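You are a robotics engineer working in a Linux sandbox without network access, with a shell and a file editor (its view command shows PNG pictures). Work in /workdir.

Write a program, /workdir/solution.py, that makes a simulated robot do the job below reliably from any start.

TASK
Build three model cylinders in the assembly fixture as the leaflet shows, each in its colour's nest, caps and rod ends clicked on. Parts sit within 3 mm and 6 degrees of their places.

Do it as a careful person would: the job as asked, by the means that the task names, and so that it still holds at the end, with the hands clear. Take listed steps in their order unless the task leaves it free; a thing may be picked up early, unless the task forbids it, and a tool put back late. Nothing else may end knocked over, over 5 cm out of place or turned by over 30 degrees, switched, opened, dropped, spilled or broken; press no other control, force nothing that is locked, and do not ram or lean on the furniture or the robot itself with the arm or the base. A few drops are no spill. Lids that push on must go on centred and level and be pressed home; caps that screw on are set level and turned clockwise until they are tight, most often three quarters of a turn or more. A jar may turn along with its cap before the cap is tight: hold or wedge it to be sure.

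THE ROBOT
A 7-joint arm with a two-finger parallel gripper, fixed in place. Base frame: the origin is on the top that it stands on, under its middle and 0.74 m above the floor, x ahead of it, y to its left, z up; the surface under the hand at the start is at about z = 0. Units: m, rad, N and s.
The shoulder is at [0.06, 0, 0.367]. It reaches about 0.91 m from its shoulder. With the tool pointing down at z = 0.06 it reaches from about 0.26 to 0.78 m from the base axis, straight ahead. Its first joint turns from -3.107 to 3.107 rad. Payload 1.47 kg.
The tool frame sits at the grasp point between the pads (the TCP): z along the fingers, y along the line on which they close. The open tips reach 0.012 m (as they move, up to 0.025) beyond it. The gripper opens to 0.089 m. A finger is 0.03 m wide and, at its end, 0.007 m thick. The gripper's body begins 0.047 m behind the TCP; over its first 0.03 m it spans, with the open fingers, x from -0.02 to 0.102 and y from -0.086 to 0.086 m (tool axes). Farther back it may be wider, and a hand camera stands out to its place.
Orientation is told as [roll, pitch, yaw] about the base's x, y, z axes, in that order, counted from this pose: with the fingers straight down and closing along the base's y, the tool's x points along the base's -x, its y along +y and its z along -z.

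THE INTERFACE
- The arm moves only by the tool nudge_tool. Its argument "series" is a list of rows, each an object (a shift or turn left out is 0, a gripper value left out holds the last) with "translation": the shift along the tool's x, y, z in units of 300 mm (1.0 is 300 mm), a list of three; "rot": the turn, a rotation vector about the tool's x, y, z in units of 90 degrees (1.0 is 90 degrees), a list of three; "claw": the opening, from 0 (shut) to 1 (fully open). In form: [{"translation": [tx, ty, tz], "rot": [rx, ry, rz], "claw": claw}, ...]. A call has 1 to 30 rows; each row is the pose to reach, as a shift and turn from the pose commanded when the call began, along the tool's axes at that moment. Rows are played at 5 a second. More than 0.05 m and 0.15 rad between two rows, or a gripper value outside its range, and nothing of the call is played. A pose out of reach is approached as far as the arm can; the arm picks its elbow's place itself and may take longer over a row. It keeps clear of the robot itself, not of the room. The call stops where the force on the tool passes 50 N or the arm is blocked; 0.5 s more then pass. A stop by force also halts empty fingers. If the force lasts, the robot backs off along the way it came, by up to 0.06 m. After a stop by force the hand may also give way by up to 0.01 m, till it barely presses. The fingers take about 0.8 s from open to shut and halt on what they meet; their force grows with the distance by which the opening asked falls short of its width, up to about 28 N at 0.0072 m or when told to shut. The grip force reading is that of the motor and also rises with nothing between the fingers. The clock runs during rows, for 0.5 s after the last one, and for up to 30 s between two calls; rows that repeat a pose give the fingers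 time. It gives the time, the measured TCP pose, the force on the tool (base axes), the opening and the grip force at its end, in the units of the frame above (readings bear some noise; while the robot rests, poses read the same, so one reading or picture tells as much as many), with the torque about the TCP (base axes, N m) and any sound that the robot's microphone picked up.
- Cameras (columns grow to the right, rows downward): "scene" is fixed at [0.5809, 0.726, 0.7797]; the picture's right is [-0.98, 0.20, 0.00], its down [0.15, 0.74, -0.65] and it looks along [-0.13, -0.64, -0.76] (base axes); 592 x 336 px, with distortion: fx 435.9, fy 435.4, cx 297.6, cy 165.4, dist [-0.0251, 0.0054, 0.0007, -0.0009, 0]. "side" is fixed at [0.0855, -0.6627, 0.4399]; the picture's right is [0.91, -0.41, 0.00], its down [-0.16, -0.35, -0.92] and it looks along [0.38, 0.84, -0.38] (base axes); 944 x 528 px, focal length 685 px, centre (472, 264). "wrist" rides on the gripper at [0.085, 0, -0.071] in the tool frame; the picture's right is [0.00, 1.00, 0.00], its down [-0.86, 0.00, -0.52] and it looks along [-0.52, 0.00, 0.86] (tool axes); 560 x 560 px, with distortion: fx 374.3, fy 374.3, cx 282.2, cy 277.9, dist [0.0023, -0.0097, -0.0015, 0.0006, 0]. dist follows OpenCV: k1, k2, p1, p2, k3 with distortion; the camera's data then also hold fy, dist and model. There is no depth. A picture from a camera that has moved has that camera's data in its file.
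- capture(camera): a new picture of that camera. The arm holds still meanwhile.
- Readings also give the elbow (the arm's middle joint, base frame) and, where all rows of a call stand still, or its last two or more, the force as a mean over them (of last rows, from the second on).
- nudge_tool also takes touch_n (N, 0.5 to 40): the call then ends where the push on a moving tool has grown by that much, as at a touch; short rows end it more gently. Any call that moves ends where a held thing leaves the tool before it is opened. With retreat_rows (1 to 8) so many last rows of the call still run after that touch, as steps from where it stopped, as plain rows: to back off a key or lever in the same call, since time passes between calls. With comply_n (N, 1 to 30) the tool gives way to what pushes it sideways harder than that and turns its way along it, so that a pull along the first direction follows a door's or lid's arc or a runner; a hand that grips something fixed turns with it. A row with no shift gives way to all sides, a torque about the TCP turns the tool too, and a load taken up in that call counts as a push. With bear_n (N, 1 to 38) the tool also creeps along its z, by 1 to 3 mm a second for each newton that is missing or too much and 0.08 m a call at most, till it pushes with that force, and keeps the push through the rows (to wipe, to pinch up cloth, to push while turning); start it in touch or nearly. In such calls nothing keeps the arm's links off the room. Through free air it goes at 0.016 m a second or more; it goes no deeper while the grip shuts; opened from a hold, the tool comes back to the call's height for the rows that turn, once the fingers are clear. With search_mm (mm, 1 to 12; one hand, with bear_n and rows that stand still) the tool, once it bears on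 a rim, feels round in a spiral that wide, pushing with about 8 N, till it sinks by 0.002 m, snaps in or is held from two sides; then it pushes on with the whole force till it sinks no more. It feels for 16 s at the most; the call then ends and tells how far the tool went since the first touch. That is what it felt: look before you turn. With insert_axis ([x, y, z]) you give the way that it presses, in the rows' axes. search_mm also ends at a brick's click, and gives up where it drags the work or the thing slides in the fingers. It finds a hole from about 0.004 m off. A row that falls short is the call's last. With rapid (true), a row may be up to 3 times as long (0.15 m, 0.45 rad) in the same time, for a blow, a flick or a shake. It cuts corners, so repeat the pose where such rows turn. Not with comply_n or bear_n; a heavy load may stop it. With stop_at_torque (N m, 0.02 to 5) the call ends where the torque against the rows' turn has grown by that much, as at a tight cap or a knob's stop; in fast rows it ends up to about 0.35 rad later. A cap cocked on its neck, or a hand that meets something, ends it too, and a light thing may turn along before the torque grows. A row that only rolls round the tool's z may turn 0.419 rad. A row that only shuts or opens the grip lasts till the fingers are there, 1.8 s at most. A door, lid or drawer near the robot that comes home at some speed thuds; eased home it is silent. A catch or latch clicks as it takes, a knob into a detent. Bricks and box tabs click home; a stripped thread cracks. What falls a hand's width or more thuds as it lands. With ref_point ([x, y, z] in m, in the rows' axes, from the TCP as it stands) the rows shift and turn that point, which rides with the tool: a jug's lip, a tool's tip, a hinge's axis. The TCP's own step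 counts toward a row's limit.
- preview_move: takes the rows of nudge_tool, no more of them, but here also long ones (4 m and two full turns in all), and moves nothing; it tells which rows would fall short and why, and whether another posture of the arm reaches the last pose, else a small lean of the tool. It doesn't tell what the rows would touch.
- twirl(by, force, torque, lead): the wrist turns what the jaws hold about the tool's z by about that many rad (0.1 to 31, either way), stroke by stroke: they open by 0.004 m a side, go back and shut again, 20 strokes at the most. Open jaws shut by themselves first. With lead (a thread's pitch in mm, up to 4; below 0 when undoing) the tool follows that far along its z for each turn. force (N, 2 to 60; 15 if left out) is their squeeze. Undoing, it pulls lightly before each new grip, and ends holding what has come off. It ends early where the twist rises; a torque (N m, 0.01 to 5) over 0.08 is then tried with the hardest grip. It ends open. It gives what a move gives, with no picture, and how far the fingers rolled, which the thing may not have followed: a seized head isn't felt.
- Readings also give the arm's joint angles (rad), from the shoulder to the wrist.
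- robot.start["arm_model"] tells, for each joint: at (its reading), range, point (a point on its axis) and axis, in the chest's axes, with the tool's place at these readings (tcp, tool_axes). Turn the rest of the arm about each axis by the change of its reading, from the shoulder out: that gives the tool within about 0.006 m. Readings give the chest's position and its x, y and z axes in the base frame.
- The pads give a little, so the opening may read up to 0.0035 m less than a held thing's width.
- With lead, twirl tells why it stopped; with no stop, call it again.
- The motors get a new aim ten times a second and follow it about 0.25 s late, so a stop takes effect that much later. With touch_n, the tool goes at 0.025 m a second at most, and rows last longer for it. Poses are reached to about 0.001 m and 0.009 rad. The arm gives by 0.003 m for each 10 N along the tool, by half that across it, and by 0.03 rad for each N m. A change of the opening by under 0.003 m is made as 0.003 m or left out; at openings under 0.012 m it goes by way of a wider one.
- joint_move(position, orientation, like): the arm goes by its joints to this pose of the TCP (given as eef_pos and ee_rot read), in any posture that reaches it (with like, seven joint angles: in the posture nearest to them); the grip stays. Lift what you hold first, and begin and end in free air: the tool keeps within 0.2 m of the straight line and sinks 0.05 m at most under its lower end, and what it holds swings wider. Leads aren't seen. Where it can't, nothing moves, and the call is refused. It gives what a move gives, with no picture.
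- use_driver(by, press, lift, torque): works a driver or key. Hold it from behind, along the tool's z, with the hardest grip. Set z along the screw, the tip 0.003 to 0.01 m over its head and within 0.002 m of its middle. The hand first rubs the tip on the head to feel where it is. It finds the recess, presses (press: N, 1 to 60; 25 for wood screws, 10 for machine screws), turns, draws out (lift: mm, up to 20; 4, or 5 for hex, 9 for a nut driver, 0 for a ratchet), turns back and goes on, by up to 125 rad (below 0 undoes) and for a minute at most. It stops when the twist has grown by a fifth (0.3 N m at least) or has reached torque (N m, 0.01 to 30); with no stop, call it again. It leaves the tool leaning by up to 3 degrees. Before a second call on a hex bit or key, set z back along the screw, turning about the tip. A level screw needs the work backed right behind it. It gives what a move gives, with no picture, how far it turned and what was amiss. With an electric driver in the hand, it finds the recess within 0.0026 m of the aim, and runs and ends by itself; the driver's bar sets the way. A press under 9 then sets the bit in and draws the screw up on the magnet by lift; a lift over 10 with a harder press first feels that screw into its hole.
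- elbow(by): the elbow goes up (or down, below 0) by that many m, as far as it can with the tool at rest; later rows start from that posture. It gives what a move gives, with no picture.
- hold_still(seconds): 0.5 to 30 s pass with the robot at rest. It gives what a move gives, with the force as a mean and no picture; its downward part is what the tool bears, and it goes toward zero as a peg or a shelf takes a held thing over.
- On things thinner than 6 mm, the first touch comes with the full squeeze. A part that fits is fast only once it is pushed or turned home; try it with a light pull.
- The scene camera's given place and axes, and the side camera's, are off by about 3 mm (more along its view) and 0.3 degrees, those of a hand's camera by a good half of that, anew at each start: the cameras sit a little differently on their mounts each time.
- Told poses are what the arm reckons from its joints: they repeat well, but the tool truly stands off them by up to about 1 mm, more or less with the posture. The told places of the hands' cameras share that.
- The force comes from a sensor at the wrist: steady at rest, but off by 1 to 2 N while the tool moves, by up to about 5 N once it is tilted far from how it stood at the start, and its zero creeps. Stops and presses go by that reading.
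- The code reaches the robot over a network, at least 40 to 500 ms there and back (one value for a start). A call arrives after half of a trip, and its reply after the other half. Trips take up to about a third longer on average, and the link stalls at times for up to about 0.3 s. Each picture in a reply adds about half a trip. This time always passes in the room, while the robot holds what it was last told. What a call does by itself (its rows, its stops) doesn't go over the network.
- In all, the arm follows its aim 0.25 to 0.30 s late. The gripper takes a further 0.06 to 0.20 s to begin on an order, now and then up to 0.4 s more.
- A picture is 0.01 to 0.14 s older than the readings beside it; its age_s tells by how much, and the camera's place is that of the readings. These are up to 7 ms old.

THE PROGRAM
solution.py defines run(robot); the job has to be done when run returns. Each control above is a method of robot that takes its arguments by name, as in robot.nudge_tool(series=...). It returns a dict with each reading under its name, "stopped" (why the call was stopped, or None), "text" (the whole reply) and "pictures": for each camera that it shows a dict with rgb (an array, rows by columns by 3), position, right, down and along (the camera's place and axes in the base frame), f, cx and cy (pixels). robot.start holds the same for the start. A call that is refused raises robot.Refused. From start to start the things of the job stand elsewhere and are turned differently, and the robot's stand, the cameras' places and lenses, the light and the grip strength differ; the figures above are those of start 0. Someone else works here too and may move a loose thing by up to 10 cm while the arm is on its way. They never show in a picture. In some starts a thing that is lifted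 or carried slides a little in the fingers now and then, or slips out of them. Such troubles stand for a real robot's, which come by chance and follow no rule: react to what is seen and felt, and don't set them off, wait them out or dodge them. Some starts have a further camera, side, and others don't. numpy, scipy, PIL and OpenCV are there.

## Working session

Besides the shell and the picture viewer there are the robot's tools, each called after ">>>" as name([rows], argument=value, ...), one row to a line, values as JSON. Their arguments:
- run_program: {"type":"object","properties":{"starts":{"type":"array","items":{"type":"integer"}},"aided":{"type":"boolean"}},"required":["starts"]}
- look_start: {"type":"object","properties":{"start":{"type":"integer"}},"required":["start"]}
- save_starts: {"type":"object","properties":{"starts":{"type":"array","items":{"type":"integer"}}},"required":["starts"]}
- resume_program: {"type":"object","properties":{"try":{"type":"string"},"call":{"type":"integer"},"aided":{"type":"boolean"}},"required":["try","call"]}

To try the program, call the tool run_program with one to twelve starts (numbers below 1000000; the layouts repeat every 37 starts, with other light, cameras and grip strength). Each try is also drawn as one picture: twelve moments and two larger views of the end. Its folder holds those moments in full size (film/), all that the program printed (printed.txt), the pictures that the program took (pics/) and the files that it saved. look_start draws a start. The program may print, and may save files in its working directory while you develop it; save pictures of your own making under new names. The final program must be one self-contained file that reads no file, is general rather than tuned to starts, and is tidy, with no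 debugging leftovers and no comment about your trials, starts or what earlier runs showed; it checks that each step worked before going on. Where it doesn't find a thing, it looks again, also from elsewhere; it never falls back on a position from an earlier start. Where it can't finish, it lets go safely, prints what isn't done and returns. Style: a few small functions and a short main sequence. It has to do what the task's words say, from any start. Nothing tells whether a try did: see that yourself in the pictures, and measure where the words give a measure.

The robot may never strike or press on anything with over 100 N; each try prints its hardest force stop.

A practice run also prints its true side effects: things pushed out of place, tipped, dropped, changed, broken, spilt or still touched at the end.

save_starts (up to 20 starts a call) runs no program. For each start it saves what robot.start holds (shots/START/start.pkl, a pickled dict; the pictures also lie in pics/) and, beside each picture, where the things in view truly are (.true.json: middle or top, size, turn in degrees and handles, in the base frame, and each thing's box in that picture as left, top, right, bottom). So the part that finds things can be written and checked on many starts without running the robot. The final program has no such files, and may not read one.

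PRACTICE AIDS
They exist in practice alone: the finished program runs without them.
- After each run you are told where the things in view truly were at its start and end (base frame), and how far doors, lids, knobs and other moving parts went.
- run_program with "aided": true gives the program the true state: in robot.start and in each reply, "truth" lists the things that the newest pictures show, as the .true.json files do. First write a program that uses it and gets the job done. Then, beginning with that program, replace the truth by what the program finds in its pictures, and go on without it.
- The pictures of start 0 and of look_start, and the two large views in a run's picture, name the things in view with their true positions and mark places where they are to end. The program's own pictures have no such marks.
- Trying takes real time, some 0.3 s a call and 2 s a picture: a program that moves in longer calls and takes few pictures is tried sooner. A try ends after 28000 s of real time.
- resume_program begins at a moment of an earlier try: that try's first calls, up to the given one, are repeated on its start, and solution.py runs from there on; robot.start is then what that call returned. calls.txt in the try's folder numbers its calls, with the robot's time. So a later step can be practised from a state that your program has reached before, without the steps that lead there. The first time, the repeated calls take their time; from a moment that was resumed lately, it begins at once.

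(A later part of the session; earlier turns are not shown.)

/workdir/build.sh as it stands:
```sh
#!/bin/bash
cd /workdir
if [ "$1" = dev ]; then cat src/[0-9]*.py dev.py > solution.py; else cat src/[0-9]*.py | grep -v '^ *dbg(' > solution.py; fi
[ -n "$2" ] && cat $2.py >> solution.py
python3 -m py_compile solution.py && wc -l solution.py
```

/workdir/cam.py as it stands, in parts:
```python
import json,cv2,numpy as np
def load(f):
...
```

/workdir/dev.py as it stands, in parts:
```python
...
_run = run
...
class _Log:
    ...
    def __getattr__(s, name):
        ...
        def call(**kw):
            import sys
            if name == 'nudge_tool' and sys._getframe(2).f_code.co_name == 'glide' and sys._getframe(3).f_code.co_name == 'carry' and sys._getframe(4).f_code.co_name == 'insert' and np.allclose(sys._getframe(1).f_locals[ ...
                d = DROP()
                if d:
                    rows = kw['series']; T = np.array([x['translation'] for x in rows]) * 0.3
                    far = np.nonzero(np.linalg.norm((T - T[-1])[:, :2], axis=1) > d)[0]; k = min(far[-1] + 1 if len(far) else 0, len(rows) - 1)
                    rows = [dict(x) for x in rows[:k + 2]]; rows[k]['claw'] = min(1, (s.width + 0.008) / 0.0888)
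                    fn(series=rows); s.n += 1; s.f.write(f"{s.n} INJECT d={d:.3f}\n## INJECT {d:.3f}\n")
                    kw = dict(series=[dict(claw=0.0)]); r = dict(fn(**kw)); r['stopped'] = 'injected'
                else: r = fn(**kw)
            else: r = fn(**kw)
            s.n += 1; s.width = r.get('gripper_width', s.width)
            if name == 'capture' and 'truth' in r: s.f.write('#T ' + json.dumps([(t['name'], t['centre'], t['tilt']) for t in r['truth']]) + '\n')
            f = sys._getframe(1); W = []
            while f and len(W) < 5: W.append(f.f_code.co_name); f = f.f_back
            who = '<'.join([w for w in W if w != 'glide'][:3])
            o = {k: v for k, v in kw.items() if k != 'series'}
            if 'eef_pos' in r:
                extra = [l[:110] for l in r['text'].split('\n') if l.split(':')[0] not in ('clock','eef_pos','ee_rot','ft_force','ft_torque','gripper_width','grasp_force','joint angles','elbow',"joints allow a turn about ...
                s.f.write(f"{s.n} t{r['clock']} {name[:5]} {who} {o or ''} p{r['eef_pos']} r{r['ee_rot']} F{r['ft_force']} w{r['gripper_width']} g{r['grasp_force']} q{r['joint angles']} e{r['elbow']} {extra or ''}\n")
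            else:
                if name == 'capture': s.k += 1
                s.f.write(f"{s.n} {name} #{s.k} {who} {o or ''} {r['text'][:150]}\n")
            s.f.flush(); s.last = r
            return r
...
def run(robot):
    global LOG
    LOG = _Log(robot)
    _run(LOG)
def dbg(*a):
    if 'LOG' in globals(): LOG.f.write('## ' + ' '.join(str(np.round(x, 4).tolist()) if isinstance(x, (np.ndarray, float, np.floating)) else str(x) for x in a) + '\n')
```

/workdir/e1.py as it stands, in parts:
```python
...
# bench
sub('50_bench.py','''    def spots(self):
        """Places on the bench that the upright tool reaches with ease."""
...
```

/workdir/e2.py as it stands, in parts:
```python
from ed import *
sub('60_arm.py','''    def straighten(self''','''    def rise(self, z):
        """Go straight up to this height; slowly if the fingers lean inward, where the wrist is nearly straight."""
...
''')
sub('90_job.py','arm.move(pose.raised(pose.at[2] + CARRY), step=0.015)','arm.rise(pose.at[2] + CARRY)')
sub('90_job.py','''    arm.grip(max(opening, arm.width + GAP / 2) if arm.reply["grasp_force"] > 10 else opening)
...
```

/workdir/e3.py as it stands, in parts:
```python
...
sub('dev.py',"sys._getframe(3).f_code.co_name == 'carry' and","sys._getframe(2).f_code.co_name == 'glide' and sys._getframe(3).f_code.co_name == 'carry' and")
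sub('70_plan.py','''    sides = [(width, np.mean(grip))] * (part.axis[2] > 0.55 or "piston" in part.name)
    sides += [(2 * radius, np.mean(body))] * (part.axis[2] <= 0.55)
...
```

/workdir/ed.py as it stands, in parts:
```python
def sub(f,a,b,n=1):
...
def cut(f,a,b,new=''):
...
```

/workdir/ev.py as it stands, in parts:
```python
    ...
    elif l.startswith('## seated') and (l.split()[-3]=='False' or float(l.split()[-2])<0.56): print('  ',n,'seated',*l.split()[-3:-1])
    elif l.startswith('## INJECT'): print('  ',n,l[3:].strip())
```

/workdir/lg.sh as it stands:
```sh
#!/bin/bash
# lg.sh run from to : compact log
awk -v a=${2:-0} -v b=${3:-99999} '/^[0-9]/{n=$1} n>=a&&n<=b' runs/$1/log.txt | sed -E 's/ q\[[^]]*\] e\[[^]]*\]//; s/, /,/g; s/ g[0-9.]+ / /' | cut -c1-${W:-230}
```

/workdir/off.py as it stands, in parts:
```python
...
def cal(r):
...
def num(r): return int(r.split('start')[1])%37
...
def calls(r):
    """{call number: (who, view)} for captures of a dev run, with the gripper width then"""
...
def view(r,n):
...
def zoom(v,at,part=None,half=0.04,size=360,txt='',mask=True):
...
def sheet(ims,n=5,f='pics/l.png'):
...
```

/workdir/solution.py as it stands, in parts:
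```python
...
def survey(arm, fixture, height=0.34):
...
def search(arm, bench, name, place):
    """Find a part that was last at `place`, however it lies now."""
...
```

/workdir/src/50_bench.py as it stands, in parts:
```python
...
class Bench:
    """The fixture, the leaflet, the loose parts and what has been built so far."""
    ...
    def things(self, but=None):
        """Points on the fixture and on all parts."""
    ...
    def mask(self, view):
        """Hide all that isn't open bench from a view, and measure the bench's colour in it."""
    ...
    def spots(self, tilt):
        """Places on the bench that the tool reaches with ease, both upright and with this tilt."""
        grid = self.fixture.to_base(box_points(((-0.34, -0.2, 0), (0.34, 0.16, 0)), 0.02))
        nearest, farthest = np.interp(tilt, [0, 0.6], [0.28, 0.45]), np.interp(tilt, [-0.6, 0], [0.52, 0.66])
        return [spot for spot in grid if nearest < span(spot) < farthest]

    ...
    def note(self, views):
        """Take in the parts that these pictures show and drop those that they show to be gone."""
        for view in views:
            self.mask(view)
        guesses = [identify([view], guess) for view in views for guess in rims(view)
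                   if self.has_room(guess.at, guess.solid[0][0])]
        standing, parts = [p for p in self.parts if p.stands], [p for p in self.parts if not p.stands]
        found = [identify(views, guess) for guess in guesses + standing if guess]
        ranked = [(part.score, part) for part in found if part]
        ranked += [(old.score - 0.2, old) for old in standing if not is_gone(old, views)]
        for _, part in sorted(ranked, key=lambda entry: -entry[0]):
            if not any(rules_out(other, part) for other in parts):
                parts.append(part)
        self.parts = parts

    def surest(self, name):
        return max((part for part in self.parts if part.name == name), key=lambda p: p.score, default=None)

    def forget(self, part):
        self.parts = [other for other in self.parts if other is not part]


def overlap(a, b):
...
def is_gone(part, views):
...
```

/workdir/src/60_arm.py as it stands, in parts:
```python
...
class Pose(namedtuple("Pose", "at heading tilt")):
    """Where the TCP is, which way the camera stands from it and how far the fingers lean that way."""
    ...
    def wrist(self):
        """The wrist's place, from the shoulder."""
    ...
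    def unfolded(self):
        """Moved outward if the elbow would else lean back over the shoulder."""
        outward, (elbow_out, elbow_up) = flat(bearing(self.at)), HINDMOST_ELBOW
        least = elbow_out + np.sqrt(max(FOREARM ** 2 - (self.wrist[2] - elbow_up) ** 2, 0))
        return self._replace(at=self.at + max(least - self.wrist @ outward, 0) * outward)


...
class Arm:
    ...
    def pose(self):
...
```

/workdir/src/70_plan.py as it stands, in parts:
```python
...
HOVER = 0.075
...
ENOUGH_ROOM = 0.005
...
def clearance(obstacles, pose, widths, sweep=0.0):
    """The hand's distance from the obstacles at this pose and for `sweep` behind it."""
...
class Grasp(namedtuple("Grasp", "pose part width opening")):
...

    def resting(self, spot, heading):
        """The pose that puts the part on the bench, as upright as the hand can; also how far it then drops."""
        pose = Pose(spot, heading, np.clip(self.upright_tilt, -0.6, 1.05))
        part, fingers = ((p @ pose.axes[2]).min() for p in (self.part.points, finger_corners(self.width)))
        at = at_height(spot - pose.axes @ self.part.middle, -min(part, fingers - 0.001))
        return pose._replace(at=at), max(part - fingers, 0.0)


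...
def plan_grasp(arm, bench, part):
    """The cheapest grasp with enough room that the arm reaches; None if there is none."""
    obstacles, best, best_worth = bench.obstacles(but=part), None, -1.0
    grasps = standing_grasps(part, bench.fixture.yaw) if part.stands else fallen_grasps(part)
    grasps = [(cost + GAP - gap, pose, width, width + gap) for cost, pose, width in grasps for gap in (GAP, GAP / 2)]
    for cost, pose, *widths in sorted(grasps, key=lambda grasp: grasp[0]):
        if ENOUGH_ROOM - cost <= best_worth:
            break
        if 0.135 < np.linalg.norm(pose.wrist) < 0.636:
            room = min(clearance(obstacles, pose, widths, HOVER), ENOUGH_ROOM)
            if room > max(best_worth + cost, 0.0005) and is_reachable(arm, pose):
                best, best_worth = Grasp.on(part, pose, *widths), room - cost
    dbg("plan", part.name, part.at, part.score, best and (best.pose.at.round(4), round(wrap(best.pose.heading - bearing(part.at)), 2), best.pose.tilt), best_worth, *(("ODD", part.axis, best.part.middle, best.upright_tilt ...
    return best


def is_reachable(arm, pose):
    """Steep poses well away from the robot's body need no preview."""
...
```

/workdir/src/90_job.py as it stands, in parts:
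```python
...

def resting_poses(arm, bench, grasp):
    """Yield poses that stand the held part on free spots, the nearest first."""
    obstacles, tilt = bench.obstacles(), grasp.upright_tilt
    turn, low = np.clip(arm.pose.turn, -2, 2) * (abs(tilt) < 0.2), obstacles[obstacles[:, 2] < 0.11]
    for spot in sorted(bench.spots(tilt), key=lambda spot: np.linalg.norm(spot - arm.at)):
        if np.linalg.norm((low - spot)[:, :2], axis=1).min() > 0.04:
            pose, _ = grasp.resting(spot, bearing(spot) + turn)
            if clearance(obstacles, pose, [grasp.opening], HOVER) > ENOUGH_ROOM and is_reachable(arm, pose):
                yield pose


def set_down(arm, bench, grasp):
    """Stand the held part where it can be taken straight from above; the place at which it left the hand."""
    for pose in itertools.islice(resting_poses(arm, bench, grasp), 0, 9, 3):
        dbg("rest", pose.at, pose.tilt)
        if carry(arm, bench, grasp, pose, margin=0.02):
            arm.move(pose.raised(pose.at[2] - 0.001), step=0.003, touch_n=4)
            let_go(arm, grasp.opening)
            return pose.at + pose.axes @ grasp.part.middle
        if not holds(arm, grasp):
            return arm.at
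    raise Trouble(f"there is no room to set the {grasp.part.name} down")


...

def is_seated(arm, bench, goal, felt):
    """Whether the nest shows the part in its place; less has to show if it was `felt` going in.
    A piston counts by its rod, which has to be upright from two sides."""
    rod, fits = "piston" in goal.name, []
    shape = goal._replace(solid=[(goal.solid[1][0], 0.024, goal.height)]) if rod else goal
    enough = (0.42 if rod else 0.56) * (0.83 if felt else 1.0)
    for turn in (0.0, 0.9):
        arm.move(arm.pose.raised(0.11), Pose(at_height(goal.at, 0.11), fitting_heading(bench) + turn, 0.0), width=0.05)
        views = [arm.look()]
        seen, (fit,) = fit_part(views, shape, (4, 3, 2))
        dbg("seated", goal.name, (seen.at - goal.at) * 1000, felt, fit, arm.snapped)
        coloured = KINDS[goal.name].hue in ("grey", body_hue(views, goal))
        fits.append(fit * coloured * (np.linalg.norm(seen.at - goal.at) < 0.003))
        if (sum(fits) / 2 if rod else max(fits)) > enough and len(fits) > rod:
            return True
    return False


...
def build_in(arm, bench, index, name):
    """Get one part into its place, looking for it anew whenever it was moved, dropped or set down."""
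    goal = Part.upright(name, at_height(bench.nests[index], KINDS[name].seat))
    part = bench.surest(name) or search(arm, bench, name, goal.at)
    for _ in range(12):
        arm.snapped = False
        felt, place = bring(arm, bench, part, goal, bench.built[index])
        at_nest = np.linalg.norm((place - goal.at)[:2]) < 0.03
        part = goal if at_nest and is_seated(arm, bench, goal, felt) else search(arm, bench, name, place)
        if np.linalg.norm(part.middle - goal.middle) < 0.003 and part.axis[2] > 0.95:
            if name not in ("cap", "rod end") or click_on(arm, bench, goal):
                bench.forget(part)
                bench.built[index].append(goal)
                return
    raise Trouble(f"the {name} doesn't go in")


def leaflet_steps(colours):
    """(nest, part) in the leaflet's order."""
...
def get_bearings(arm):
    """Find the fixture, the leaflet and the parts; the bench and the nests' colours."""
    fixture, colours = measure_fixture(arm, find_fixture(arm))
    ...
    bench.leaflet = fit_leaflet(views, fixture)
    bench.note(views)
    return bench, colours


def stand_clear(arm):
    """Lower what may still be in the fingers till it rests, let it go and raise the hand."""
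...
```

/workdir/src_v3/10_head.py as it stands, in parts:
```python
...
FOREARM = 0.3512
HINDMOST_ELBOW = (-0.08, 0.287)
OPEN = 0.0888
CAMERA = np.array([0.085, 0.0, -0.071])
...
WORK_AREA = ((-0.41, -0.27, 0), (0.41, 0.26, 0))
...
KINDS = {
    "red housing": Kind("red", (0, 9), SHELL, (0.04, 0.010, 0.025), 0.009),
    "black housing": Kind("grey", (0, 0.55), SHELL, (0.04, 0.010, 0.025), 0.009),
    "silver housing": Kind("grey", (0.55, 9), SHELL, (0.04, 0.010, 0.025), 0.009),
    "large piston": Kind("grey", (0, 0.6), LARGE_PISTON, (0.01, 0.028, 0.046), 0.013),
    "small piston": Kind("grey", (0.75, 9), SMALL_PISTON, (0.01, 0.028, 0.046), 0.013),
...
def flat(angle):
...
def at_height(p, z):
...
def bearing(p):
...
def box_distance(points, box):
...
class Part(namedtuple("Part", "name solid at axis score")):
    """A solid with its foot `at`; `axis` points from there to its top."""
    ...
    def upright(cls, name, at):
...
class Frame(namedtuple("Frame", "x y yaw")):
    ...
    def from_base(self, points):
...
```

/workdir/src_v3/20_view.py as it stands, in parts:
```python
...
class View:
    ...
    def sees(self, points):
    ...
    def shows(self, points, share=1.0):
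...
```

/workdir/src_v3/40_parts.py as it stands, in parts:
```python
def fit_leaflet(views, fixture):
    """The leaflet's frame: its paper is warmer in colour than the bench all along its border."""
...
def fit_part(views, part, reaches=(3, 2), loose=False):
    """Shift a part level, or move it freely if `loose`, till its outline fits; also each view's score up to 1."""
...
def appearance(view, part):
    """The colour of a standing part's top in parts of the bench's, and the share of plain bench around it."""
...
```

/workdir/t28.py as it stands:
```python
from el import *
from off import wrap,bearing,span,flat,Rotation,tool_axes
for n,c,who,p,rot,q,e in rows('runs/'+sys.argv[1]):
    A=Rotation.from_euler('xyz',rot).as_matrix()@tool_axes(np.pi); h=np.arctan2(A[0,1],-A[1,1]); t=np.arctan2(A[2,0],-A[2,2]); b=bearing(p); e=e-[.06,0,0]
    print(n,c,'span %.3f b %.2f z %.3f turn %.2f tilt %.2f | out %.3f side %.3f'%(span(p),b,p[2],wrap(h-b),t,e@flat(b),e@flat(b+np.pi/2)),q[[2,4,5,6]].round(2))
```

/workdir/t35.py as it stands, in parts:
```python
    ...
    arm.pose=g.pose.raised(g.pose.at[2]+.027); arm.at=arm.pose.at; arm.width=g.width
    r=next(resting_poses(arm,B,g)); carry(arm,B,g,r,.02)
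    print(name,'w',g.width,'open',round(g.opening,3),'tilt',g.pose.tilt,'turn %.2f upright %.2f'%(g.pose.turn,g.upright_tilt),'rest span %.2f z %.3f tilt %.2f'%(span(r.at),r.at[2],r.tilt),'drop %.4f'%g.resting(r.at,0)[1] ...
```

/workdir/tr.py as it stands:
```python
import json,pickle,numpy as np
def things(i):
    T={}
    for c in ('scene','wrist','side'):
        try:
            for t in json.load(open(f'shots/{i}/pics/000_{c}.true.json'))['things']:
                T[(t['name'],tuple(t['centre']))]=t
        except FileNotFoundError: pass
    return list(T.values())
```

```bash
cd /workdir; python3 t28.py 030_start0 | awk '$1>=166 && $1<=190' | cut -c1-220; W=170 ./lg.sh 030_start0 172 176 | grep -v '^#T'; echo; W=170 ./lg.sh 030_start19 70 81 | grep -v '^#T';  W=170 ./lg.sh 030_start7 143 146 | grep -v '^#T'
```

```text
170 nudge span 0.197 b -0.02 z 0.118 turn 0.11 tilt 0.00 | out -0.083 side -0.080 [-0.78 -0.8   0.49  0.36]
172 nudge span 0.176 b -0.02 z 0.103 turn -0.90 tilt 0.00 | out -0.116 side -0.179 [-1.38 -1.4   0.82  1.68]
173 elbow span 0.177 b -0.03 z 0.103 turn -0.90 tilt 0.00 | out -0.115 side -0.179 [-1.38 -1.4   0.82  1.68]
176 nudge span 0.176 b -0.00 z 0.102 turn 0.01 tilt 0.00 | out -0.130 side -0.199 [-1.46 -1.47  0.93  0.78]
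177 elbow span 0.177 b -0.01 z 0.102 turn 0.01 tilt 0.00 | out -0.117 side -0.182 [-1.4  -1.41  0.82  0.77]
178 nudge span 0.177 b -0.00 z 0.028 turn 0.00 tilt 0.00 | out -0.007 side -0.243 [-2.12 -1.98  0.78  1.16]
179 nudge span 0.176 b -0.00 z 0.026 turn 0.00 tilt 0.00 | out -0.006 side -0.244 [-2.12 -1.99  0.78  1.16]
180 nudge span 0.176 b -0.01 z 0.053 turn 0.01 tilt 0.00 | out -0.026 side -0.212 [-1.92 -1.81  0.69  1.06]
181 nudge span 0.256 b 0.66 z 0.053 turn -0.95 tilt 0.00 | out 0.010 side -0.268 [-1.88 -1.68  1.    1.99]
182 elbow span 0.257 b 0.66 z 0.053 turn -0.95 tilt -0.00 | out 0.101 side -0.096 [-2.46 -1.31  0.22  1.91]
183 nudge span 0.376 b 0.53 z 0.053 turn -1.12 tilt -0.00 | out 0.139 side -0.149 [-2.29 -1.13  0.5   1.93]
184 elbow span 0.376 b 0.53 z 0.053 turn -1.12 tilt -0.00 | out 0.151 side -0.083 [-2.63 -0.78  0.31  1.7 ]
185 nudge span 0.470 b 0.38 z 0.097 turn -1.17 tilt -0.00 | out 0.164 side -0.117 [-2.36 -0.75  0.63  1.69]
186 elbow span 0.470 b 0.38 z 0.097 turn -1.17 tilt -0.00 | out 0.166 side -0.069 [-2.64 -0.46  0.53  1.5 ]
187 nudge span 0.470 b 0.38 z 0.061 turn -1.17 tilt -0.00 | out 0.182 side -0.135 [-2.38 -0.92  0.61  1.8 ]
188 nudge span 0.470 b 0.38 z 0.061 turn -1.17 tilt 0.00 | out 0.183 side -0.135 [-2.39 -0.92  0.62  1.8 ]
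189 nudge span 0.470 b 0.38 z 0.115 turn -1.17 tilt 0.00 | out 0.153 side -0.129 [-2.23 -0.78  0.71  1.72]
190 nudge span 0.468 b 0.39 z 0.111 turn -1.18 tilt 0.00 | out 0.154 side -0.129 [-2.24 -0.8   0.7   1.74]
172 t314.4 nudge move<look_closely<pick  p[0.2363,-0.0044,0.1028] r[0.004,0.003,2.218] F[0.0,-0.3,-0.6] w0.0275 
173 t315.6 elbow straighten<look_closely<pick {'by': 0.2} p[0.2365,-0.0045,0.1029] r[0.003,0.004,2.22] F[0.0,-0.1,-0.6] w0.0275 ['out of reach,approached as far as the ar
174 capture #44 look<look_closely<pick {'camera': 'wrist'} taken
175 preview_move #44 reaches<is_reachable<plan_grasp  every row is in reach
## plan spring [0.2313,-0.0008,0.0] 0.5664 (array([ 0.2363,-0.0008, 0.027 ]),np.float64(0.0),0) 0.0042
176 t320.4 nudge move<travel<pick  p[0.2362,-0.0007,0.102] r[-0.003,0.002,-3.14] F[0.1,0.0,-0.3] w0.0275 

70 t125.2 nudge move<rise<let_go  p[0.4424,0.0525,0.1104] r[0.003,-0.008,2.379] F[0.2,-0.1,-0.5] w0.0515 
71 t126.5 nudge move<is_seated<build_in  p[0.4416,0.0551,0.1101] r[0.002,0.0,2.356] F[0.2,0.2,-0.2] w0.0515 
72 capture #22 look<is_seated<build_in {'camera': 'wrist'} taken
## seated black housing [0.7108,-0.6065,0.0] True 0.7692 False
73 t129.7 nudge move<travel<look_round  p[0.3788,-0.0268,0.1196] r[0.0,-0.002,1.244] F[0.2,0.2,-0.2] w0.0887 
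74 capture #23 look<look_round<sightings {'camera': 'wrist'} taken
75 t132.6 nudge move<travel<look_round  p[0.3984,-0.0125,0.1301] r[-0.003,-0.002,2.194] F[0.0,0.1,0.0] w0.0887 
76 t135.2 nudge move<travel<look_round  p[0.4185,0.0014,0.1196] r[0.002,0.0,-3.138] F[0.1,0.0,0.1] w0.0887 
77 capture #24 look<look_round<sightings {'camera': 'wrist'} taken
78 t138.1 nudge move<travel<look_round  p[0.3985,0.0156,0.13] r[0.002,-0.002,-2.187] F[0.3,-0.3,-0.4] w0.0887 
79 t140.7 nudge move<travel<look_round  p[0.3785,0.0305,0.1199] r[0.0,-0.002,-1.236] F[-0.1,-0.2,0.1] w0.0887 
80 capture #25 look<look_round<sightings {'camera': 'wrist'} taken
## SEARCH silver housing [0.3884,0.0016,0.0]
## located [([0.3904,0.0011,0.0215],68,0.19),([0.3891,-0.0001,0.0209],64,0.17),([0.3903,-0.0008,0.0234],63,0.17),([0.389,0.0,0.0213],59,0.17)]
## sighting [0.3904,0.0011,0.0215] [-0.387,-0.8403,0.3798] 0.193
81 t148.8 nudge move<look_from<survey  p[0.3845,0.097,0.2109] r[0.0,0.033,-1.717] F[0.1,0.1,-0.2] w0.0887 
143 capture #39 look<is_seated<build_in {'camera': 'wrist'} taken
## seated large piston [-0.7764,-0.3079,0.0] True 0.492 False
144 t283.8 nudge move<travel<look_round  p[0.4983,0.0984,0.1298] r[-0.002,-0.002,2.297] F[0.1,-0.1,-0.1] w0.0888 
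145 t286.3 nudge move<travel<look_round  p[0.4719,0.0591,0.1202] r[0.0,-0.002,1.456] F[0.0,-1.0,0.0] w0.0888 
146 capture #40 look<look_round<sightings {'camera': 'wrist'} taken
```

```bash
cd /workdir; grep -h "^## seated" runs/030*/log.txt runs/028*/log.txt | sed -E 's/## seated //; s/\[[^]]*\]//; s/(red|black|silver) //; s/ piston/_piston/; s/rod end/rod_end/' | awk '{a[$1]=a[$1] " " substr($3,2,3)} END {for (k in a) print k, a[k]}'; W=170 ./lg.sh 030_start19 205 212 | grep -v '^#T'
```

```text
cap  .91 .94 .91 .89 .89 .89 .88 .86 .94 .88 .87 .86 .85 .87 .87 .85 .85 .88 .86 .88 .88 .86 .89 .88 .87 .88
large_piston  .64 .59 .59 .56 .73 .70 .64 .64 .65 .57 .54 .65 .77 .65 .61 .66 .67 .67 .43 .56 .64 .53 .58 .55 .72 .65 .72 .59 .73 .49 .64 .64 .76 .54 .67 .61 .79 .76 .76 .73
small_piston  .50 .58 .72 .75 .68 .63 .73 .74 .60 .66 .53 .63 .73 .71 .69 .70 .71 .71 .82 .81
rod_end  .76 .81 .77 .82 .79 .83 .82 .72 .76 .79 .80 .73 .82 .76 .80 .78 .76 .87 .89 .84
spring  .76 .70 .83 .76 .79 .68 .63 .71 .78 .72 .68 .73 .67 .68 .73 .72 .80 .74 .78 .47 .73 .75 .78 .77 .78 .77 .87 .77 .66 .69
housing  .84 .75 .85 .88 .86 .88 .85 .80 .88 .86 .82 .93 .81 .74 .89 .84 .87 .70 .84 .84 .76 .87 .83 .78 .87 .83 .76 .82 .92 .88 .83
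205 t378.5 nudge grip<let_go<insert  p[0.4943,0.1081,0.0605] r[-0.004,0.004,2.354] F[0.1,0.3,-0.1] w0.0279 
206 t380.1 nudge move<let_go<insert  p[0.494,0.1077,0.1147] r[-0.004,0.004,2.356] F[0.3,0.4,-0.2] w0.0279 
207 t381.4 nudge move<is_seated<build_in  p[0.4946,0.1077,0.1095] r[-0.004,0.004,2.356] F[0.2,0.1,-0.1] w0.0499 
208 capture #56 look<is_seated<build_in {'camera': 'wrist'} taken
## seated spring [-1.485,2.7941,0.0] True 0.7463 False
209 t384.2 nudge move<is_seated<build_in  p[0.4949,0.1076,0.11] r[0.002,-0.002,-3.026] F[0.4,0.1,-0.6] w0.0499 
210 capture #57 look<is_seated<build_in {'camera': 'wrist'} taken
## seated spring [-2.5942,2.005,0.0] True 0.7886 False
211 t387.1 nudge move<travel<look_round  p[0.4931,0.0915,0.1303] r[-0.002,-0.003,2.309] F[0.1,-0.2,-0.4] w0.0887 
212 t389.6 nudge move<travel<look_round  p[0.4916,0.0783,0.1202] r[0.009,0.003,1.489] F[0.1,0.3,-0.3] w0.0887 
```

```bash
cd /workdir; W=260 ./lg.sh 030_start0 166 171 | grep -v '^#T'; python3 t28.py 030_start0 | awk '$1>=164 && $1<=170'; sed -n 168,190p runs/030_start0/calls.txt | cut -c1-200; python3 t28.py 030_start0 | awk '$1>=190 && $1<=215' | cut -c1-220
```

```text
166 preview_move #42 reaches<is_reachable<plan_grasp  would fall short: row 2 (row 2: the arm would meet the robot's body; short by 0.018 m and 0.07 rad; another posture of the arm reaches the last pose)
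167 preview_move #42 reaches<is_reachable<plan_grasp  would fall short: row 3 (row 3: the arm would meet the robot's body; short by 0.019 m and 0.105 rad; another posture of the arm reaches the last pose)
168 preview_move #42 reaches<is_reachable<plan_grasp  would fall short: row 3 (row 3: the arm would meet the robot's body; short by 0.018 m and 0.087 rad; another posture of the arm reaches the last pose)
169 preview_move #42 reaches<is_reachable<plan_grasp  every row is in reach
## plan spring [0.2332,-0.0003,0.0] 0.5868 (array([ 0.2362,-0.0043, 0.027 ]),np.float64(-0.92),0) 0.0038
170 t310.7 nudge move<travel<look_closely  p[0.2568,-0.0043,0.1181] r[-0.001,0.002,-3.058] F[0.1,-0.2,-0.4] w0.0275 ["out of reach,approached as far as the arm can: row 7 (row 7: the arm would meet the robot's body; short by 0."]
171 capture #43 look<look_closely<pick {'camera': 'wrist'} taken
170 nudge span 0.197 b -0.02 z 0.118 turn 0.11 tilt 0.00 | out -0.083 side -0.080 [-0.78 -0.8   0.49  0.36]
168 308.3 s preview_move
169 308.5 s preview_move
170 310.7 s nudge_tool
171 310.9 s capture
172 314.4 s nudge_tool
173 315.6 s elbow
174 315.8 s capture
175 317.0 s preview_move
176 320.4 s nudge_tool
177 321.7 s elbow
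178 327.1 s nudge_tool
179 328.4 s nudge_tool
180 329.7 s nudge_tool
181 333.0 s nudge_tool
182 334.9 s elbow
183 337.7 s nudge_tool
184 339.3 s elbow
185 341.8 s nudge_tool
186 343.4 s elbow
187 347.1 s nudge_tool
188 348.3 s nudge_tool
189 350.1 s nudge_tool
190 351.4 s nudge_tool
190 nudge span 0.468 b 0.39 z 0.111 turn -1.18 tilt 0.00 | out 0.154 side -0.129 [-2.24 -0.8   0.7   1.74]
193 nudge span 0.593 b 0.31 z 0.131 turn -0.01 tilt -0.00 | out 0.219 side -0.146 [-2.16 -0.92  1.05  0.53]
194 joint span 0.592 b 0.31 z 0.130 turn -0.01 tilt -0.00 | out 0.221 side -0.001 [0.   0.   0.78 0.01]
195 nudge span 0.705 b 0.26 z 0.102 turn 1.00 tilt -0.00 | out 0.289 side -0.014 [ 0.17 -0.18  1.1  -0.93]
197 nudge span 0.705 b 0.26 z 0.101 turn -0.00 tilt -0.00 | out 0.289 side -0.001 [ 0.01 -0.01  1.09  0.  ]
199 nudge span 0.693 b 0.26 z 0.103 turn 0.00 tilt 0.25 | out 0.261 side -0.002 [ 0.01 -0.01  0.53  0.01]
200 nudge span 0.711 b 0.26 z 0.030 turn 0.00 tilt 0.25 | out 0.286 side -0.001 [ 0.01 -0.01  0.5   0.01]
201 nudge span 0.711 b 0.26 z 0.031 turn 0.00 tilt 0.25 | out 0.286 side -0.001 [ 0.01 -0.01  0.5   0.01]
202 nudge span 0.711 b 0.26 z 0.057 turn 0.00 tilt 0.25 | out 0.281 side -0.002 [ 0.01 -0.01  0.52  0.01]
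203 nudge span 0.654 b 0.28 z 0.057 turn -0.00 tilt 0.25 | out 0.259 side -0.003 [ 0.02 -0.02  0.37  0.01]
204 nudge span 0.654 b 0.28 z 0.030 turn -0.00 tilt 0.25 | out 0.268 side -0.002 [ 0.01 -0.02  0.32  0.02]
205 nudge span 0.654 b 0.28 z 0.028 turn -0.00 tilt 0.25 | out 0.269 side -0.002 [ 0.01 -0.02  0.31  0.02]
206 nudge span 0.639 b 0.28 z 0.087 turn -0.00 tilt 0.25 | out 0.241 side -0.003 [ 0.01 -0.02  0.36  0.02]
207 nudge span 0.639 b 0.28 z 0.109 turn -0.00 tilt 0.25 | out 0.232 side -0.002 [ 0.01 -0.02  0.4   0.02]
208 nudge span 0.651 b 0.23 z 0.130 turn -0.75 tilt -0.00 | out 0.255 side 0.018 [-0.13  0.13  0.94  0.68]
209 nudge span 0.651 b 0.23 z 0.120 turn -1.86 tilt -0.00 | out 0.258 side 0.043 [-0.33  0.33  0.94  1.68]
211 nudge span 0.670 b 0.26 z 0.130 turn -0.93 tilt 0.00 | out 0.266 side 0.019 [-0.15  0.14  1.    0.86]
212 nudge span 0.690 b 0.28 z 0.120 turn -0.00 tilt -0.00 | out 0.279 side -0.002 [ 0.02 -0.03  1.05  0.01]
214 nudge span 0.670 b 0.30 z 0.130 turn 0.93 tilt 0.00 | out 0.265 side -0.024 [ 0.2  -0.2   0.99 -0.83]
215 nudge span 0.651 b 0.32 z 0.120 turn 1.85 tilt 0.00 | out 0.258 side -0.049 [ 0.38 -0.36  0.95 -1.66]
```

```bash
cd /workdir; cat > t36.py <<'EOF'
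"""initial survey of runs against truth"""
from off import *
import sys
NM={'short spring':'spring','blue cap':'cap'}
for R in sorted(sum([glob.glob('runs/'+a+'*') for a in sys.argv[1:]],[])):
    fr,mount=cal(R); C=calls(R); V=[view(R,k) for k in [k for k in C if 'survey' in C[k][0]][:8]]
    B=Bench(fr); B.leaflet=fit_leaflet(V,fr); B.note(V)
    try: T=[t for t in things(num(R)) if t['name'] not in('leaflet',) and NM.get(t['name'],t['name']) in KINDS]
    except Exception: T=[]
    out=[]
    for t in T:
        nm=NM.get(t['name'],t['name']); c=np.array(t['centre']); m=[p for p in B.parts if p.name==nm and np.linalg.norm((p.at-c)[:2])<0.004]
        if not m or m[0].score<0.35:
            g=Part.upright(nm,at_height(c,0)); vs=[v for v in V if v.shows(g.points,.7)]; p,f=fit_part(vs,g); ap=[appearance(v,p) for v in vs]
            out.append((nm,c[:2].tolist(),m and round(float(m[0].score),2),'fits',f.round(2).tolist(),'plain',[round(float(a[1]),2) for a in ap],'shade',[round(float(a[0][1]),2) for a in ap]))
    extra=[(p.name,p.at[:2].round(3).tolist(),round(float(p.score),2)) for p in B.parts if not any(NM.get(t['name'],t['name'])==p.name and np.linalg.norm((p.at-t['centre'])[:2])<.004 for t in T)]
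    print(R[5:],len(T),len(B.parts),out,'EXTRA' if extra else '',extra)
EOF
OMP_NUM_THREADS=1 python3 t36.py 030 028
```

```text
028_start12 15 16 [] EXTRA [('spring', [0.033, -0.316], 0.29)]
028_start2 15 15 []  []
030_start0 15 15 []  []
030_start10 15 16 [] EXTRA [('spring', [0.138, -0.211], 0.31)]
030_start14 15 15 []  []
030_start15 15 16 [] EXTRA [('spring', [0.071, -0.216], 0.34)]
030_start16 15 15 []  []
030_start17 15 15 []  []
030_start18 15 15 [('spring', [0.656, -0.375], [], 'fits', [0.55], 'plain', [1.0], 'shade', [0.66]), ('rod end', [0.151, 0.011], 0.33, 'fits', [0.83, 0.89, 0.91], 'plain', [0.37, 0.35, 0.41], 'shade', [1.3, 1.17, 1.24])] EXTRA [('spring', [0.658, -0.378], 0.46)]
030_start19 15 16 [] EXTRA [('spring', [0.07, -0.283], 0.28)]
030_start7 15 15 []  []
```

```bash
cd /workdir; cat > t37.py <<'EOF'
"""replay the close looks of a run; report parts that vanish from the list"""
from off import *
import sys
R='runs/'+sys.argv[1]; last=int(sys.argv[2]); fr,mount=cal(R); C=calls(R); V=[view(R,k) for k in [k for k in C if 'survey' in C[k][0]][:8]]
B=Bench(fr); B.leaflet=fit_leaflet(V,fr); B.note(V)
ks=[k for k in C if 'look_closely' in C[k][0] and k<last]; ims=[]
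for a,b in zip(ks[::2],ks[1::2]):
    V=[view(R,a),view(R,b)]; old=B.parts; B.note(V)
    for p in old:
        if not any(q.name==p.name and np.linalg.norm(q.at-p.at)<.01 for q in B.parts):
            print(a,'lost',p.name,p.at.round(3),round(p.score,2),[(round(float(v.sees(p.points).mean()),2),round(float(np.linalg.norm(v.eye-p.at)),2),round(float(fit_part([v],p)[1][0]),2)) for v in V],[(q.name,q.at.round(3),round(q.score,2)) for q in B.parts if overlap(p,q)])
            ims+=[zoom(v,p.middle,p,txt=f'{a} {p.name}') for v in V]
if ims: sheet(ims[:12],4)
EOF
OMP_NUM_THREADS=1 python3 t37.py 030_start7 144; cp pics/l.png pics/l2.png;  OMP_NUM_THREADS=1 python3 t37.py 030_start19 73
```

```text
60 lost red housing [0.72  0.166 0.   ] 0.65 [(1.0, 0.21, 0.02), (0.56, 0.18, 0.02)] []
98 lost red housing [0.634 0.114 0.   ] 0.66 [(1.0, 0.35, 0.03), (0.19, 0.32, 0.0)] []
98 lost small piston [0.735 0.243 0.   ] 0.44 [(0.6, 0.27, 0.62), (0.38, 0.22, 0.45)] [('spring', array([0.735, 0.243, 0.   ]), np.float64(0.36))]
43 lost silver housing [0.608 0.249 0.   ] 0.62 [(1.0, 0.27, 0.66), (0.67, 0.26, 0.69)] [('black housing', array([0.608, 0.25 , 0.   ]), np.float64(0.5))]
```

View /workdir/pics/l.png

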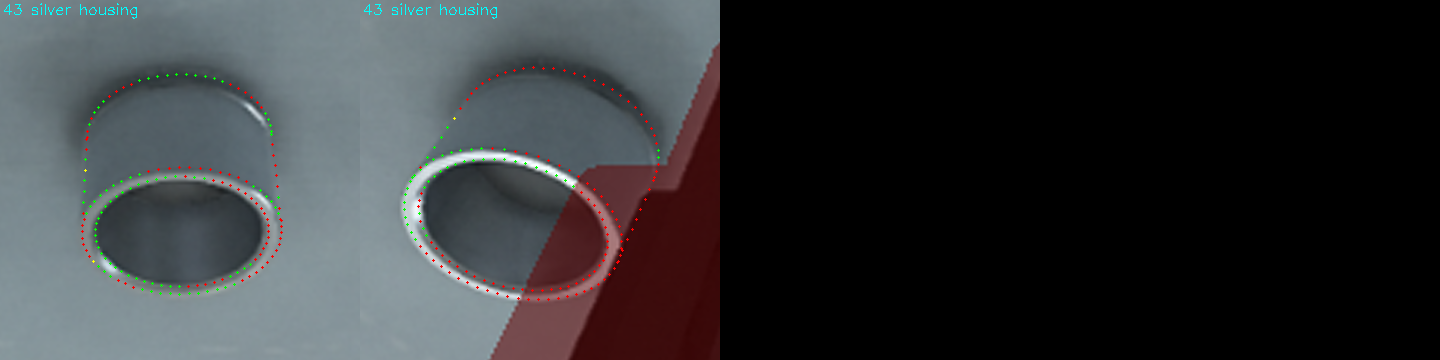

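```bash
cd /workdir; cat > t38.py <<'EOF'
"""shade of grey parts in survey and close looks, by true name"""
from off import *
import sys,collections
NM={'short spring':'spring','blue cap':'cap'}
out=collections.defaultdict(list)
for R in sorted(sum([glob.glob('runs/'+a+'*') for a in sys.argv[1:]],[])):
    fr,mount=cal(R); C=calls(R); V=[view(R,k) for k in [k for k in C if 'survey' in C[k][0]][:8]]
    B=Bench(fr); B.leaflet=fit_leaflet(V,fr)
    for v in V: B.mask(v)
    ks=[k for k in C if 'look_closely' in C[k][0]]; P=[[view(R,a),view(R,b)] for a,b in zip(ks[::2],ks[1::2])][:8]
    for t in things(num(R)):
        nm=t['name']
        if nm in('black housing','silver housing','large piston','small piston'):
            g=Part.upright(nm,at_height(t['centre'],0)); vs=[v for v in V if v.shows(g.points,.7)]
            out[nm,'survey'].append(np.median([appearance(v,g)[0][1] for v in vs]))
            for W in P:
                for v in W: B.mask(v)
                if np.linalg.norm((W[1].tcp-g.at)[:2])<0.06 and fit_part(W,g)[1].min()>.4: out[nm,'close'].append(np.median([appearance(v,fit_part(W,g)[0])[0][1] for v in W]))
for k,v in sorted(out.items()): print(k,np.sort(v).round(2))
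EOF
OMP_NUM_THREADS=1 python3 t38.py 030 028 023 019
```

```text
('black housing', 'close') [0.18 0.18 0.2  0.21 0.24 0.24 0.24 0.25 0.28 0.29 0.29 0.3  0.3  0.32
 0.33 0.33 0.35 0.35 0.36 0.36 0.38]
('black housing', 'survey') [0.18 0.19 0.19 0.19 0.19 0.2  0.21 0.22 0.22 0.23 0.24 0.25 0.25 0.25
 0.27 0.28 0.29 0.29 0.33 0.34 0.37]
('large piston', 'close') [0.25 0.28 0.28 0.3  0.3  0.31 0.32 0.32 0.33 0.34 0.34 0.34 0.35 0.37
 0.38 0.38 0.39 0.39 0.39 0.39 0.4  0.4  0.4  0.4  0.4  0.4  0.41 0.41
 0.41 0.42 0.42 0.44 0.46 0.46 0.47]
('large piston', 'survey') [0.26 0.28 0.29 0.31 0.31 0.32 0.32 0.32 0.33 0.33 0.33 0.33 0.34 0.35
 0.35 0.35 0.36 0.36 0.36 0.36 0.37 0.37 0.37 0.38 0.38 0.38 0.39 0.39
 0.4  0.4  0.4  0.41 0.41 0.41 0.41 0.42 0.42 0.42 0.43 0.45 0.46 0.51]
('silver housing', 'close') [0.8  0.8  0.81 0.84 0.84 0.84 0.85 0.86 0.87 0.87 0.87 0.89 0.94 0.95
 0.97 0.99 1.   1.02 1.07 1.1 ]
('silver housing', 'survey') [0.72 0.74 0.87 0.88 0.88 0.88 0.91 0.96 0.97 0.97 0.98 1.04 1.09 1.1
 1.11 1.21 1.32 1.42 1.51 1.55 1.72]
('small piston', 'close') [0.87 0.92 0.99 0.99 1.03 1.03 1.04 1.05 1.05 1.06 1.07 1.07 1.08 1.1
 1.1  1.11 1.15 1.16 1.17 1.21 1.29 1.47]
('small piston', 'survey') [0.87 0.88 0.89 0.97 0.97 0.98 0.99 1.03 1.03 1.07 1.09 1.1  1.11 1.12
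 1.15 1.19 1.19 1.19 1.24 1.26 1.31]
```

```bash
cd /workdir; cat > e4.py <<'EOF'
from ed import *
cut('50_bench.py','        found = [identify(views','        for _, part in sorted(ranked','''        kept = [old for old in standing if not is_gone(old, views)]
        ranked = [(old.score + 0.15, old) for old in kept]
        for part in filter(None, (identify(views, guess) for guess in guesses + standing if guess)):
            confirmed = any(old.name == part.name and overlap(old, part) for old in kept)
            ranked.append((part.score + 0.35 * confirmed, part))
''')
sub('50_bench.py','''        return max((part for part in self.parts if part.name == name), key=lambda p: p.score, default=None)
''','''        """The best seen part of this name; beyond the work area it has to be very like one."""
        parts = [part for part in self.parts if part.name == name
                 and (part.score > 0.45 or box_distance(self.fixture.from_base(part.at), WORK_AREA) < 0.02)]
        return max(parts, key=lambda part: part.score, default=None)
''')
sub('10_head.py','OPEN = 0.0888','NEAREST_WRIST = 0.135\nOPEN = 0.0888')
sub('60_arm.py','''        """Moved outward if the elbow would else lean back over the shoulder."""''','''        """Moved outward if the wrist would else meet the body or the elbow lean back over the shoulder."""''')
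sub('60_arm.py','''        least = elbow_out + np.sqrt(max(FOREARM ** 2 - (self.wrist[2] - elbow_up) ** 2, 0))
''','''        least = max(NEAREST_WRIST, elbow_out + np.sqrt(max(FOREARM ** 2 - (self.wrist[2] - elbow_up) ** 2, 0)))
''')
sub('70_plan.py','if 0.135 < np.linalg.norm(pose.wrist) < 0.636:','if pose.wrist @ flat(bearing(pose.at)) > NEAREST_WRIST and np.linalg.norm(pose.wrist) < 0.636:')
sub('90_job.py','''        fits.append(fit * coloured * (np.linalg.norm(seen.at - goal.at) < 0.003))''','''        fits.append(fit * coloured * is_at(seen, goal))''')
sub('90_job.py','''        if np.linalg.norm(part.middle - goal.middle) < 0.003 and part.axis[2] > 0.95:''','''        if is_at(part, goal):''')
sub('90_job.py','''def is_seated(''','''def is_at(part, goal):
    """A spring has more play round its rod than the other parts have."""
    return np.linalg.norm(part.at - goal.at) < (0.0042 if goal.name == "spring" else 0.003) and part.axis[2] > 0.95


def is_seated(''')
EOF
python3 e4.py; sed -i 's/    r=next(resting_poses(arm,B,g)); carry/    r=next(resting_poses(arm,B,g),None)\n    if not r: print(name,"NO REST",g.upright_tilt,g.width,g.resting(np.array([.5,0,0]),0),clearance(np.zeros((0,3)),g.resting(np.array([.5,0,0]),0)[0],[g.opening]),len(B.spots(g.upright_tilt))); continue\n    carry/' t35.py; OMP_NUM_THREADS=1 python3 t35.py
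```

```text
large piston w 0.01 open 0.022 tilt 0 turn -2.56 upright 1.83 rest span 0.58 z 0.038 tilt 1.05 drop 0.0000 32 0.7 1.0
small piston NO REST 1.9838761471827926 0.0242 (Pose(at=array([0.45988696, 0.00396753, 0.02684083]), heading=0, tilt=np.float64(1.05)), np.float64(0.014190681319176775)) 0.010149591729146808 228
spring NO REST 1.5707963267948966 0.016 (Pose(at=array([ 4.88626948e-01, -3.20562056e-17,  2.68798124e-02]), heading=0, tilt=np.float64(1.05)), 0.0) 0.010188572177347123 228
cap NO REST 3.141029565453569 0.04 (Pose(at=array([4.80260720e-01, 1.12617603e-06, 2.63314225e-02]), heading=0, tilt=np.float64(1.05)), 0.0) 0.009640182208925669 228
rod end NO REST 1.5707963267948966 0.018 (Pose(at=array([4.86006814e-01, 3.61414239e-17, 2.68843362e-02]), heading=0, tilt=np.float64(1.05)), np.float64(0.0011095565331068619)) 0.010193095924404073 228
red housing NO REST 1.2707963267948967 0.0396 (Pose(at=array([4.81197098e-01, 4.35812928e-18, 2.64684924e-02]), heading=0, tilt=np.float64(1.05)), 0.0) 0.009777252173431034 228
large piston none 3.9
small piston NO REST 1.7307963267948967 0.0242 (Pose(at=array([4.80688096e-01, 2.40502561e-17, 2.68408320e-02]), heading=0, tilt=np.float64(1.05)), 0.0) 0.010149591729146808 228
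spring NO REST 1.5707963267948966 0.016 (Pose(at=array([ 4.77929171e-01, -2.73241492e-17,  2.68798124e-02]), heading=0, tilt=np.float64(1.05)), np.float64(0.018088168867284857)) 0.010188572177347123 228
cap w 0.04 open 0.052 tilt 0 turn -0.96 upright 3.14 rest span 0.56 z 0.030 tilt 1.05 drop 0.0000 25 0.2 0.7
rod end NO REST 1.5707963267948966 0.018 (Pose(at=array([4.77796892e-01, 1.12757026e-17, 2.68843362e-02]), heading=0, tilt=np.float64(1.05)), np.float64(0.015305443444028068)) 0.010193095924404073 228
red housing w 0.0396 open 0.052 tilt 0 turn -2.08 upright 1.57 rest span 0.56 z 0.031 tilt 1.05 drop 0.0000 31 0.7 1.3
large piston w 0.01 open 0.022 tilt 0 turn -2.12 upright 1.82 rest span 0.51 z 0.051 tilt 1.05 drop 0.0000 27 0.3 0.7
small piston NO REST 1.7307963267948967 0.0242 (Pose(at=array([ 4.70628912e-01, -9.03037054e-18,  2.68408320e-02]), heading=0, tilt=np.float64(1.05)), np.float64(0.006949628568451514)) 0.010149591729146808 228
spring NO REST 1.5707963267948966 0.016 (Pose(at=array([ 4.83651238e-01, -2.92916720e-17,  2.68798124e-02]), heading=0, tilt=np.float64(1.05)), np.float64(0.008112801772953732)) 0.010188572177347123 228
cap w 0.04 open 0.052 tilt 0 turn -0.82 upright 3.14 rest span 0.56 z 0.030 tilt 1.05 drop 0.0000 19 0.2 0.7
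rod end w 0.018 open 0.03 tilt 0.45 turn 0.23 upright -1.12 rest span 0.53 z 0.030 tilt -0.60 drop 0.0092 15 0.4 0.6
red housing NO REST 1.5707963267948966 0.0396 (Pose(at=array([ 4.82457500e-01, -5.76008196e-17,  2.63515435e-02]), heading=0, tilt=np.float64(1.05)), np.float64(0.0009403285694403497)) 0.009660303246472983 228
```

```bash
cd /workdir; cat > e5.py <<'EOF'
from ed import *
sub('70_plan.py','''    def resting(self, spot, heading):
        """The pose that puts the part on the bench, as upright as the hand can; also how far it then drops."""
        pose = Pose(spot, heading, np.clip(self.upright_tilt, -0.6, 1.05))''','''    def resting(self, spot, heading, most_tilt=1.05):
        """The pose that puts the part on the bench, as upright as the hand can; also how far it then drops."""
        pose = Pose(spot, heading, np.clip(self.upright_tilt, -0.6, most_tilt))''')
cut('90_job.py','def resting_poses(','def set_down(','''def resting_poses(arm, bench, grasp):
    """Yield poses that stand the held part on free spots, the nearest first; leaning it where room is short."""
    obstacles, tilt = bench.obstacles(), grasp.upright_tilt
    plan = cKDTree(obstacles[obstacles[:, 2] < 0.11, :2])
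    turns = [np.clip(arm.pose.turn, -2, 2), 0] if abs(tilt) < 0.2 else [0, 0.3, -0.3]
    for most_tilt, turn in itertools.product((1.05, 0.9, 0.7, 0.0), turns):
        for spot in sorted(bench.spots(min(tilt, most_tilt)), key=lambda spot: np.linalg.norm(spot - arm.at)):
            pose, _ = grasp.resting(spot, bearing(spot) + turn, most_tilt)
            if (plan.query(spot[:2])[0] > 0.04 and clearance(obstacles, pose, [grasp.opening], HOVER) > ENOUGH_ROOM
                    and is_reachable(arm, pose)):
                yield pose


''')
sub('50_bench.py','((-0.34, -0.2, 0), (0.34, 0.16, 0)), 0.02)','((-0.38, -0.24, 0), (0.38, 0.18, 0)), 0.02)')
EOF
python3 e5.py; sed -i 's/g.resting(r.at,0)\[1\]/g.resting(r.at,0,r.tilt)[1]/; s/rest span %.2f z/rest turn %.1f span %.2f z/; s/(span(r.at),r.at/(r.turn,span(r.at),r.at/' t35.py; OMP_NUM_THREADS=1 python3 t35.py
```

```text
large piston w 0.01 open 0.022 tilt 0 turn -2.56 upright 1.83 rest turn 0.0 span 0.58 z 0.038 tilt 1.05 drop 0.0000 32 0.7 1.1
small piston w 0.0242 open 0.036 tilt 0.25 turn -0.04 upright 1.98 rest turn 0.3 span 0.47 z 0.027 tilt 1.05 drop 0.0142 15 2.9 3.5
spring w 0.016 open 0.028 tilt 0 turn -0.66 upright 1.57 rest turn 0.0 span 0.56 z 0.027 tilt 1.05 drop 0.0000 28 0.1 0.7
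cap w 0.04 open 0.052 tilt 0 turn 2.67 upright 3.14 rest turn -0.0 span 0.57 z 0.026 tilt 1.05 drop 0.0000 26 0.3 0.9
rod end w 0.018 open 0.03 tilt 0 turn -1.66 upright 1.57 rest turn 0.0 span 0.55 z 0.027 tilt 1.05 drop 0.0011 24 0.2 0.6
red housing w 0.0396 open 0.052 tilt -0.3 turn 0.14 upright 1.27 rest turn 0.0 span 0.57 z 0.026 tilt 1.05 drop 0.0000 27 1.2 1.8
large piston none 4.2
small piston w 0.0242 open 0.036 tilt 0 turn 1.72 upright 1.73 rest turn 0.0 span 0.57 z 0.027 tilt 1.05 drop 0.0000 34 0.2 0.8
spring w 0.016 open 0.028 tilt 0 turn -0.32 upright 1.57 rest turn 0.0 span 0.57 z 0.027 tilt 1.05 drop 0.0181 15 0.3 0.6
cap w 0.04 open 0.052 tilt 0 turn -0.96 upright 3.14 rest turn 0.0 span 0.56 z 0.030 tilt 1.05 drop 0.0000 25 0.2 0.7
rod end w 0.018 open 0.03 tilt 0 turn 2.69 upright 1.57 rest turn 0.0 span 0.57 z 0.027 tilt 1.05 drop 0.0153 37 0.5 1.2
red housing w 0.0396 open 0.052 tilt 0 turn -2.08 upright 1.57 rest turn 0.0 span 0.56 z 0.031 tilt 1.05 drop 0.0000 31 0.7 1.3
large piston w 0.01 open 0.022 tilt 0 turn -2.12 upright 1.82 rest turn 0.0 span 0.51 z 0.051 tilt 1.05 drop 0.0000 27 0.3 0.7
small piston w 0.0242 open 0.036 tilt 0 turn -2.20 upright 1.73 rest turn 0.0 span 0.56 z 0.027 tilt 1.05 drop 0.0069 30 0.2 0.7
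spring w 0.016 open 0.028 tilt 0 turn 1.79 upright 1.57 rest turn 0.0 span 0.57 z 0.027 tilt 1.05 drop 0.0081 23 0.2 0.7
cap w 0.04 open 0.052 tilt 0 turn -0.82 upright 3.14 rest turn -0.0 span 0.56 z 0.030 tilt 1.05 drop 0.0000 19 0.2 0.7
rod end w 0.018 open 0.03 tilt 0.45 turn 0.23 upright -1.12 rest turn 0.0 span 0.53 z 0.030 tilt -0.60 drop 0.0092 15 0.3 0.6
red housing w 0.0396 open 0.052 tilt 0 turn 1.94 upright 1.57 rest turn 0.0 span 0.57 z 0.026 tilt 1.05 drop 0.0009 33 0.3 0.9
```

```bash
cd /workdir; cat > e6.py <<'EOF'
from ed import *
cut('50_bench.py','    def surest(','    def forget(','''    def named(self, name):
        """The parts of this name, the best seen first; beyond the work area they have to be very like one."""
        parts = [part for part in self.parts if part.name == name
                 and (part.score > 0.45 or box_distance(self.fixture.from_base(part.at), WORK_AREA) < 0.02)]
        return sorted(parts, key=lambda part: -part.score)

''')
sub('90_job.py','''    part = bench.surest(name) or search(arm, bench, name, goal.at)''','''    part = next(iter(bench.named(name)), None) or search(arm, bench, name, goal.at)''')
sub('90_job.py','''    bench.note(views)
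    return bench, colours''','''    bench.note(views)
    needed = [name for _, name in leaflet_steps(colours)]
    if any(len(bench.named(name)) < needed.count(name) for name in needed):
        bench.note(survey(arm, fixture, 0.29))
    return bench, colours''')
sub('dev.py','''            else: r = fn(**kw)
            s.n += 1''','''            else:
                try: r = fn(**kw)
                except s.Refused as e: s.f.write(f"## REFUSED {name} {str(e)[:200]}\\n"); raise
            s.n += 1''')
sub('dev.py','''    _run(LOG)
''','''    try: _run(LOG)
    except Exception as e:
        import traceback; LOG.f.write('## CRASH ' + traceback.format_exc()); LOG.f.flush(); print('CRASH', repr(e)[:200])
''')
sub('ev.py',"    elif l.startswith('## INJECT')","    elif l.startswith(('## INJECT','## REFUSED','## CRASH'))")
EOF
python3 e6.py; ./build.sh dev; python3 -m pyflakes solution.py 2>/dev/null | head; OMP_NUM_THREADS=1 python3 t36.py 030_start1 | cut -c1-100
```

```text
1310 solution.py
030_start10 15 16 [] EXTRA [('spring', [0.138, -0.211], 0.31)]
030_start14 15 15 []  []
030_start15 15 16 [] EXTRA [('spring', [0.071, -0.216], 0.34)]
030_start16 15 15 []  []
030_start17 15 15 []  []
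030_start18 15 15 [('spring', [0.656, -0.375], [], 'fits', [0.55], 'plain', [1.0], 'shade', [0.66]),
030_start19 15 16 [] EXTRA [('spring', [0.07, -0.283], 0.28)]
```

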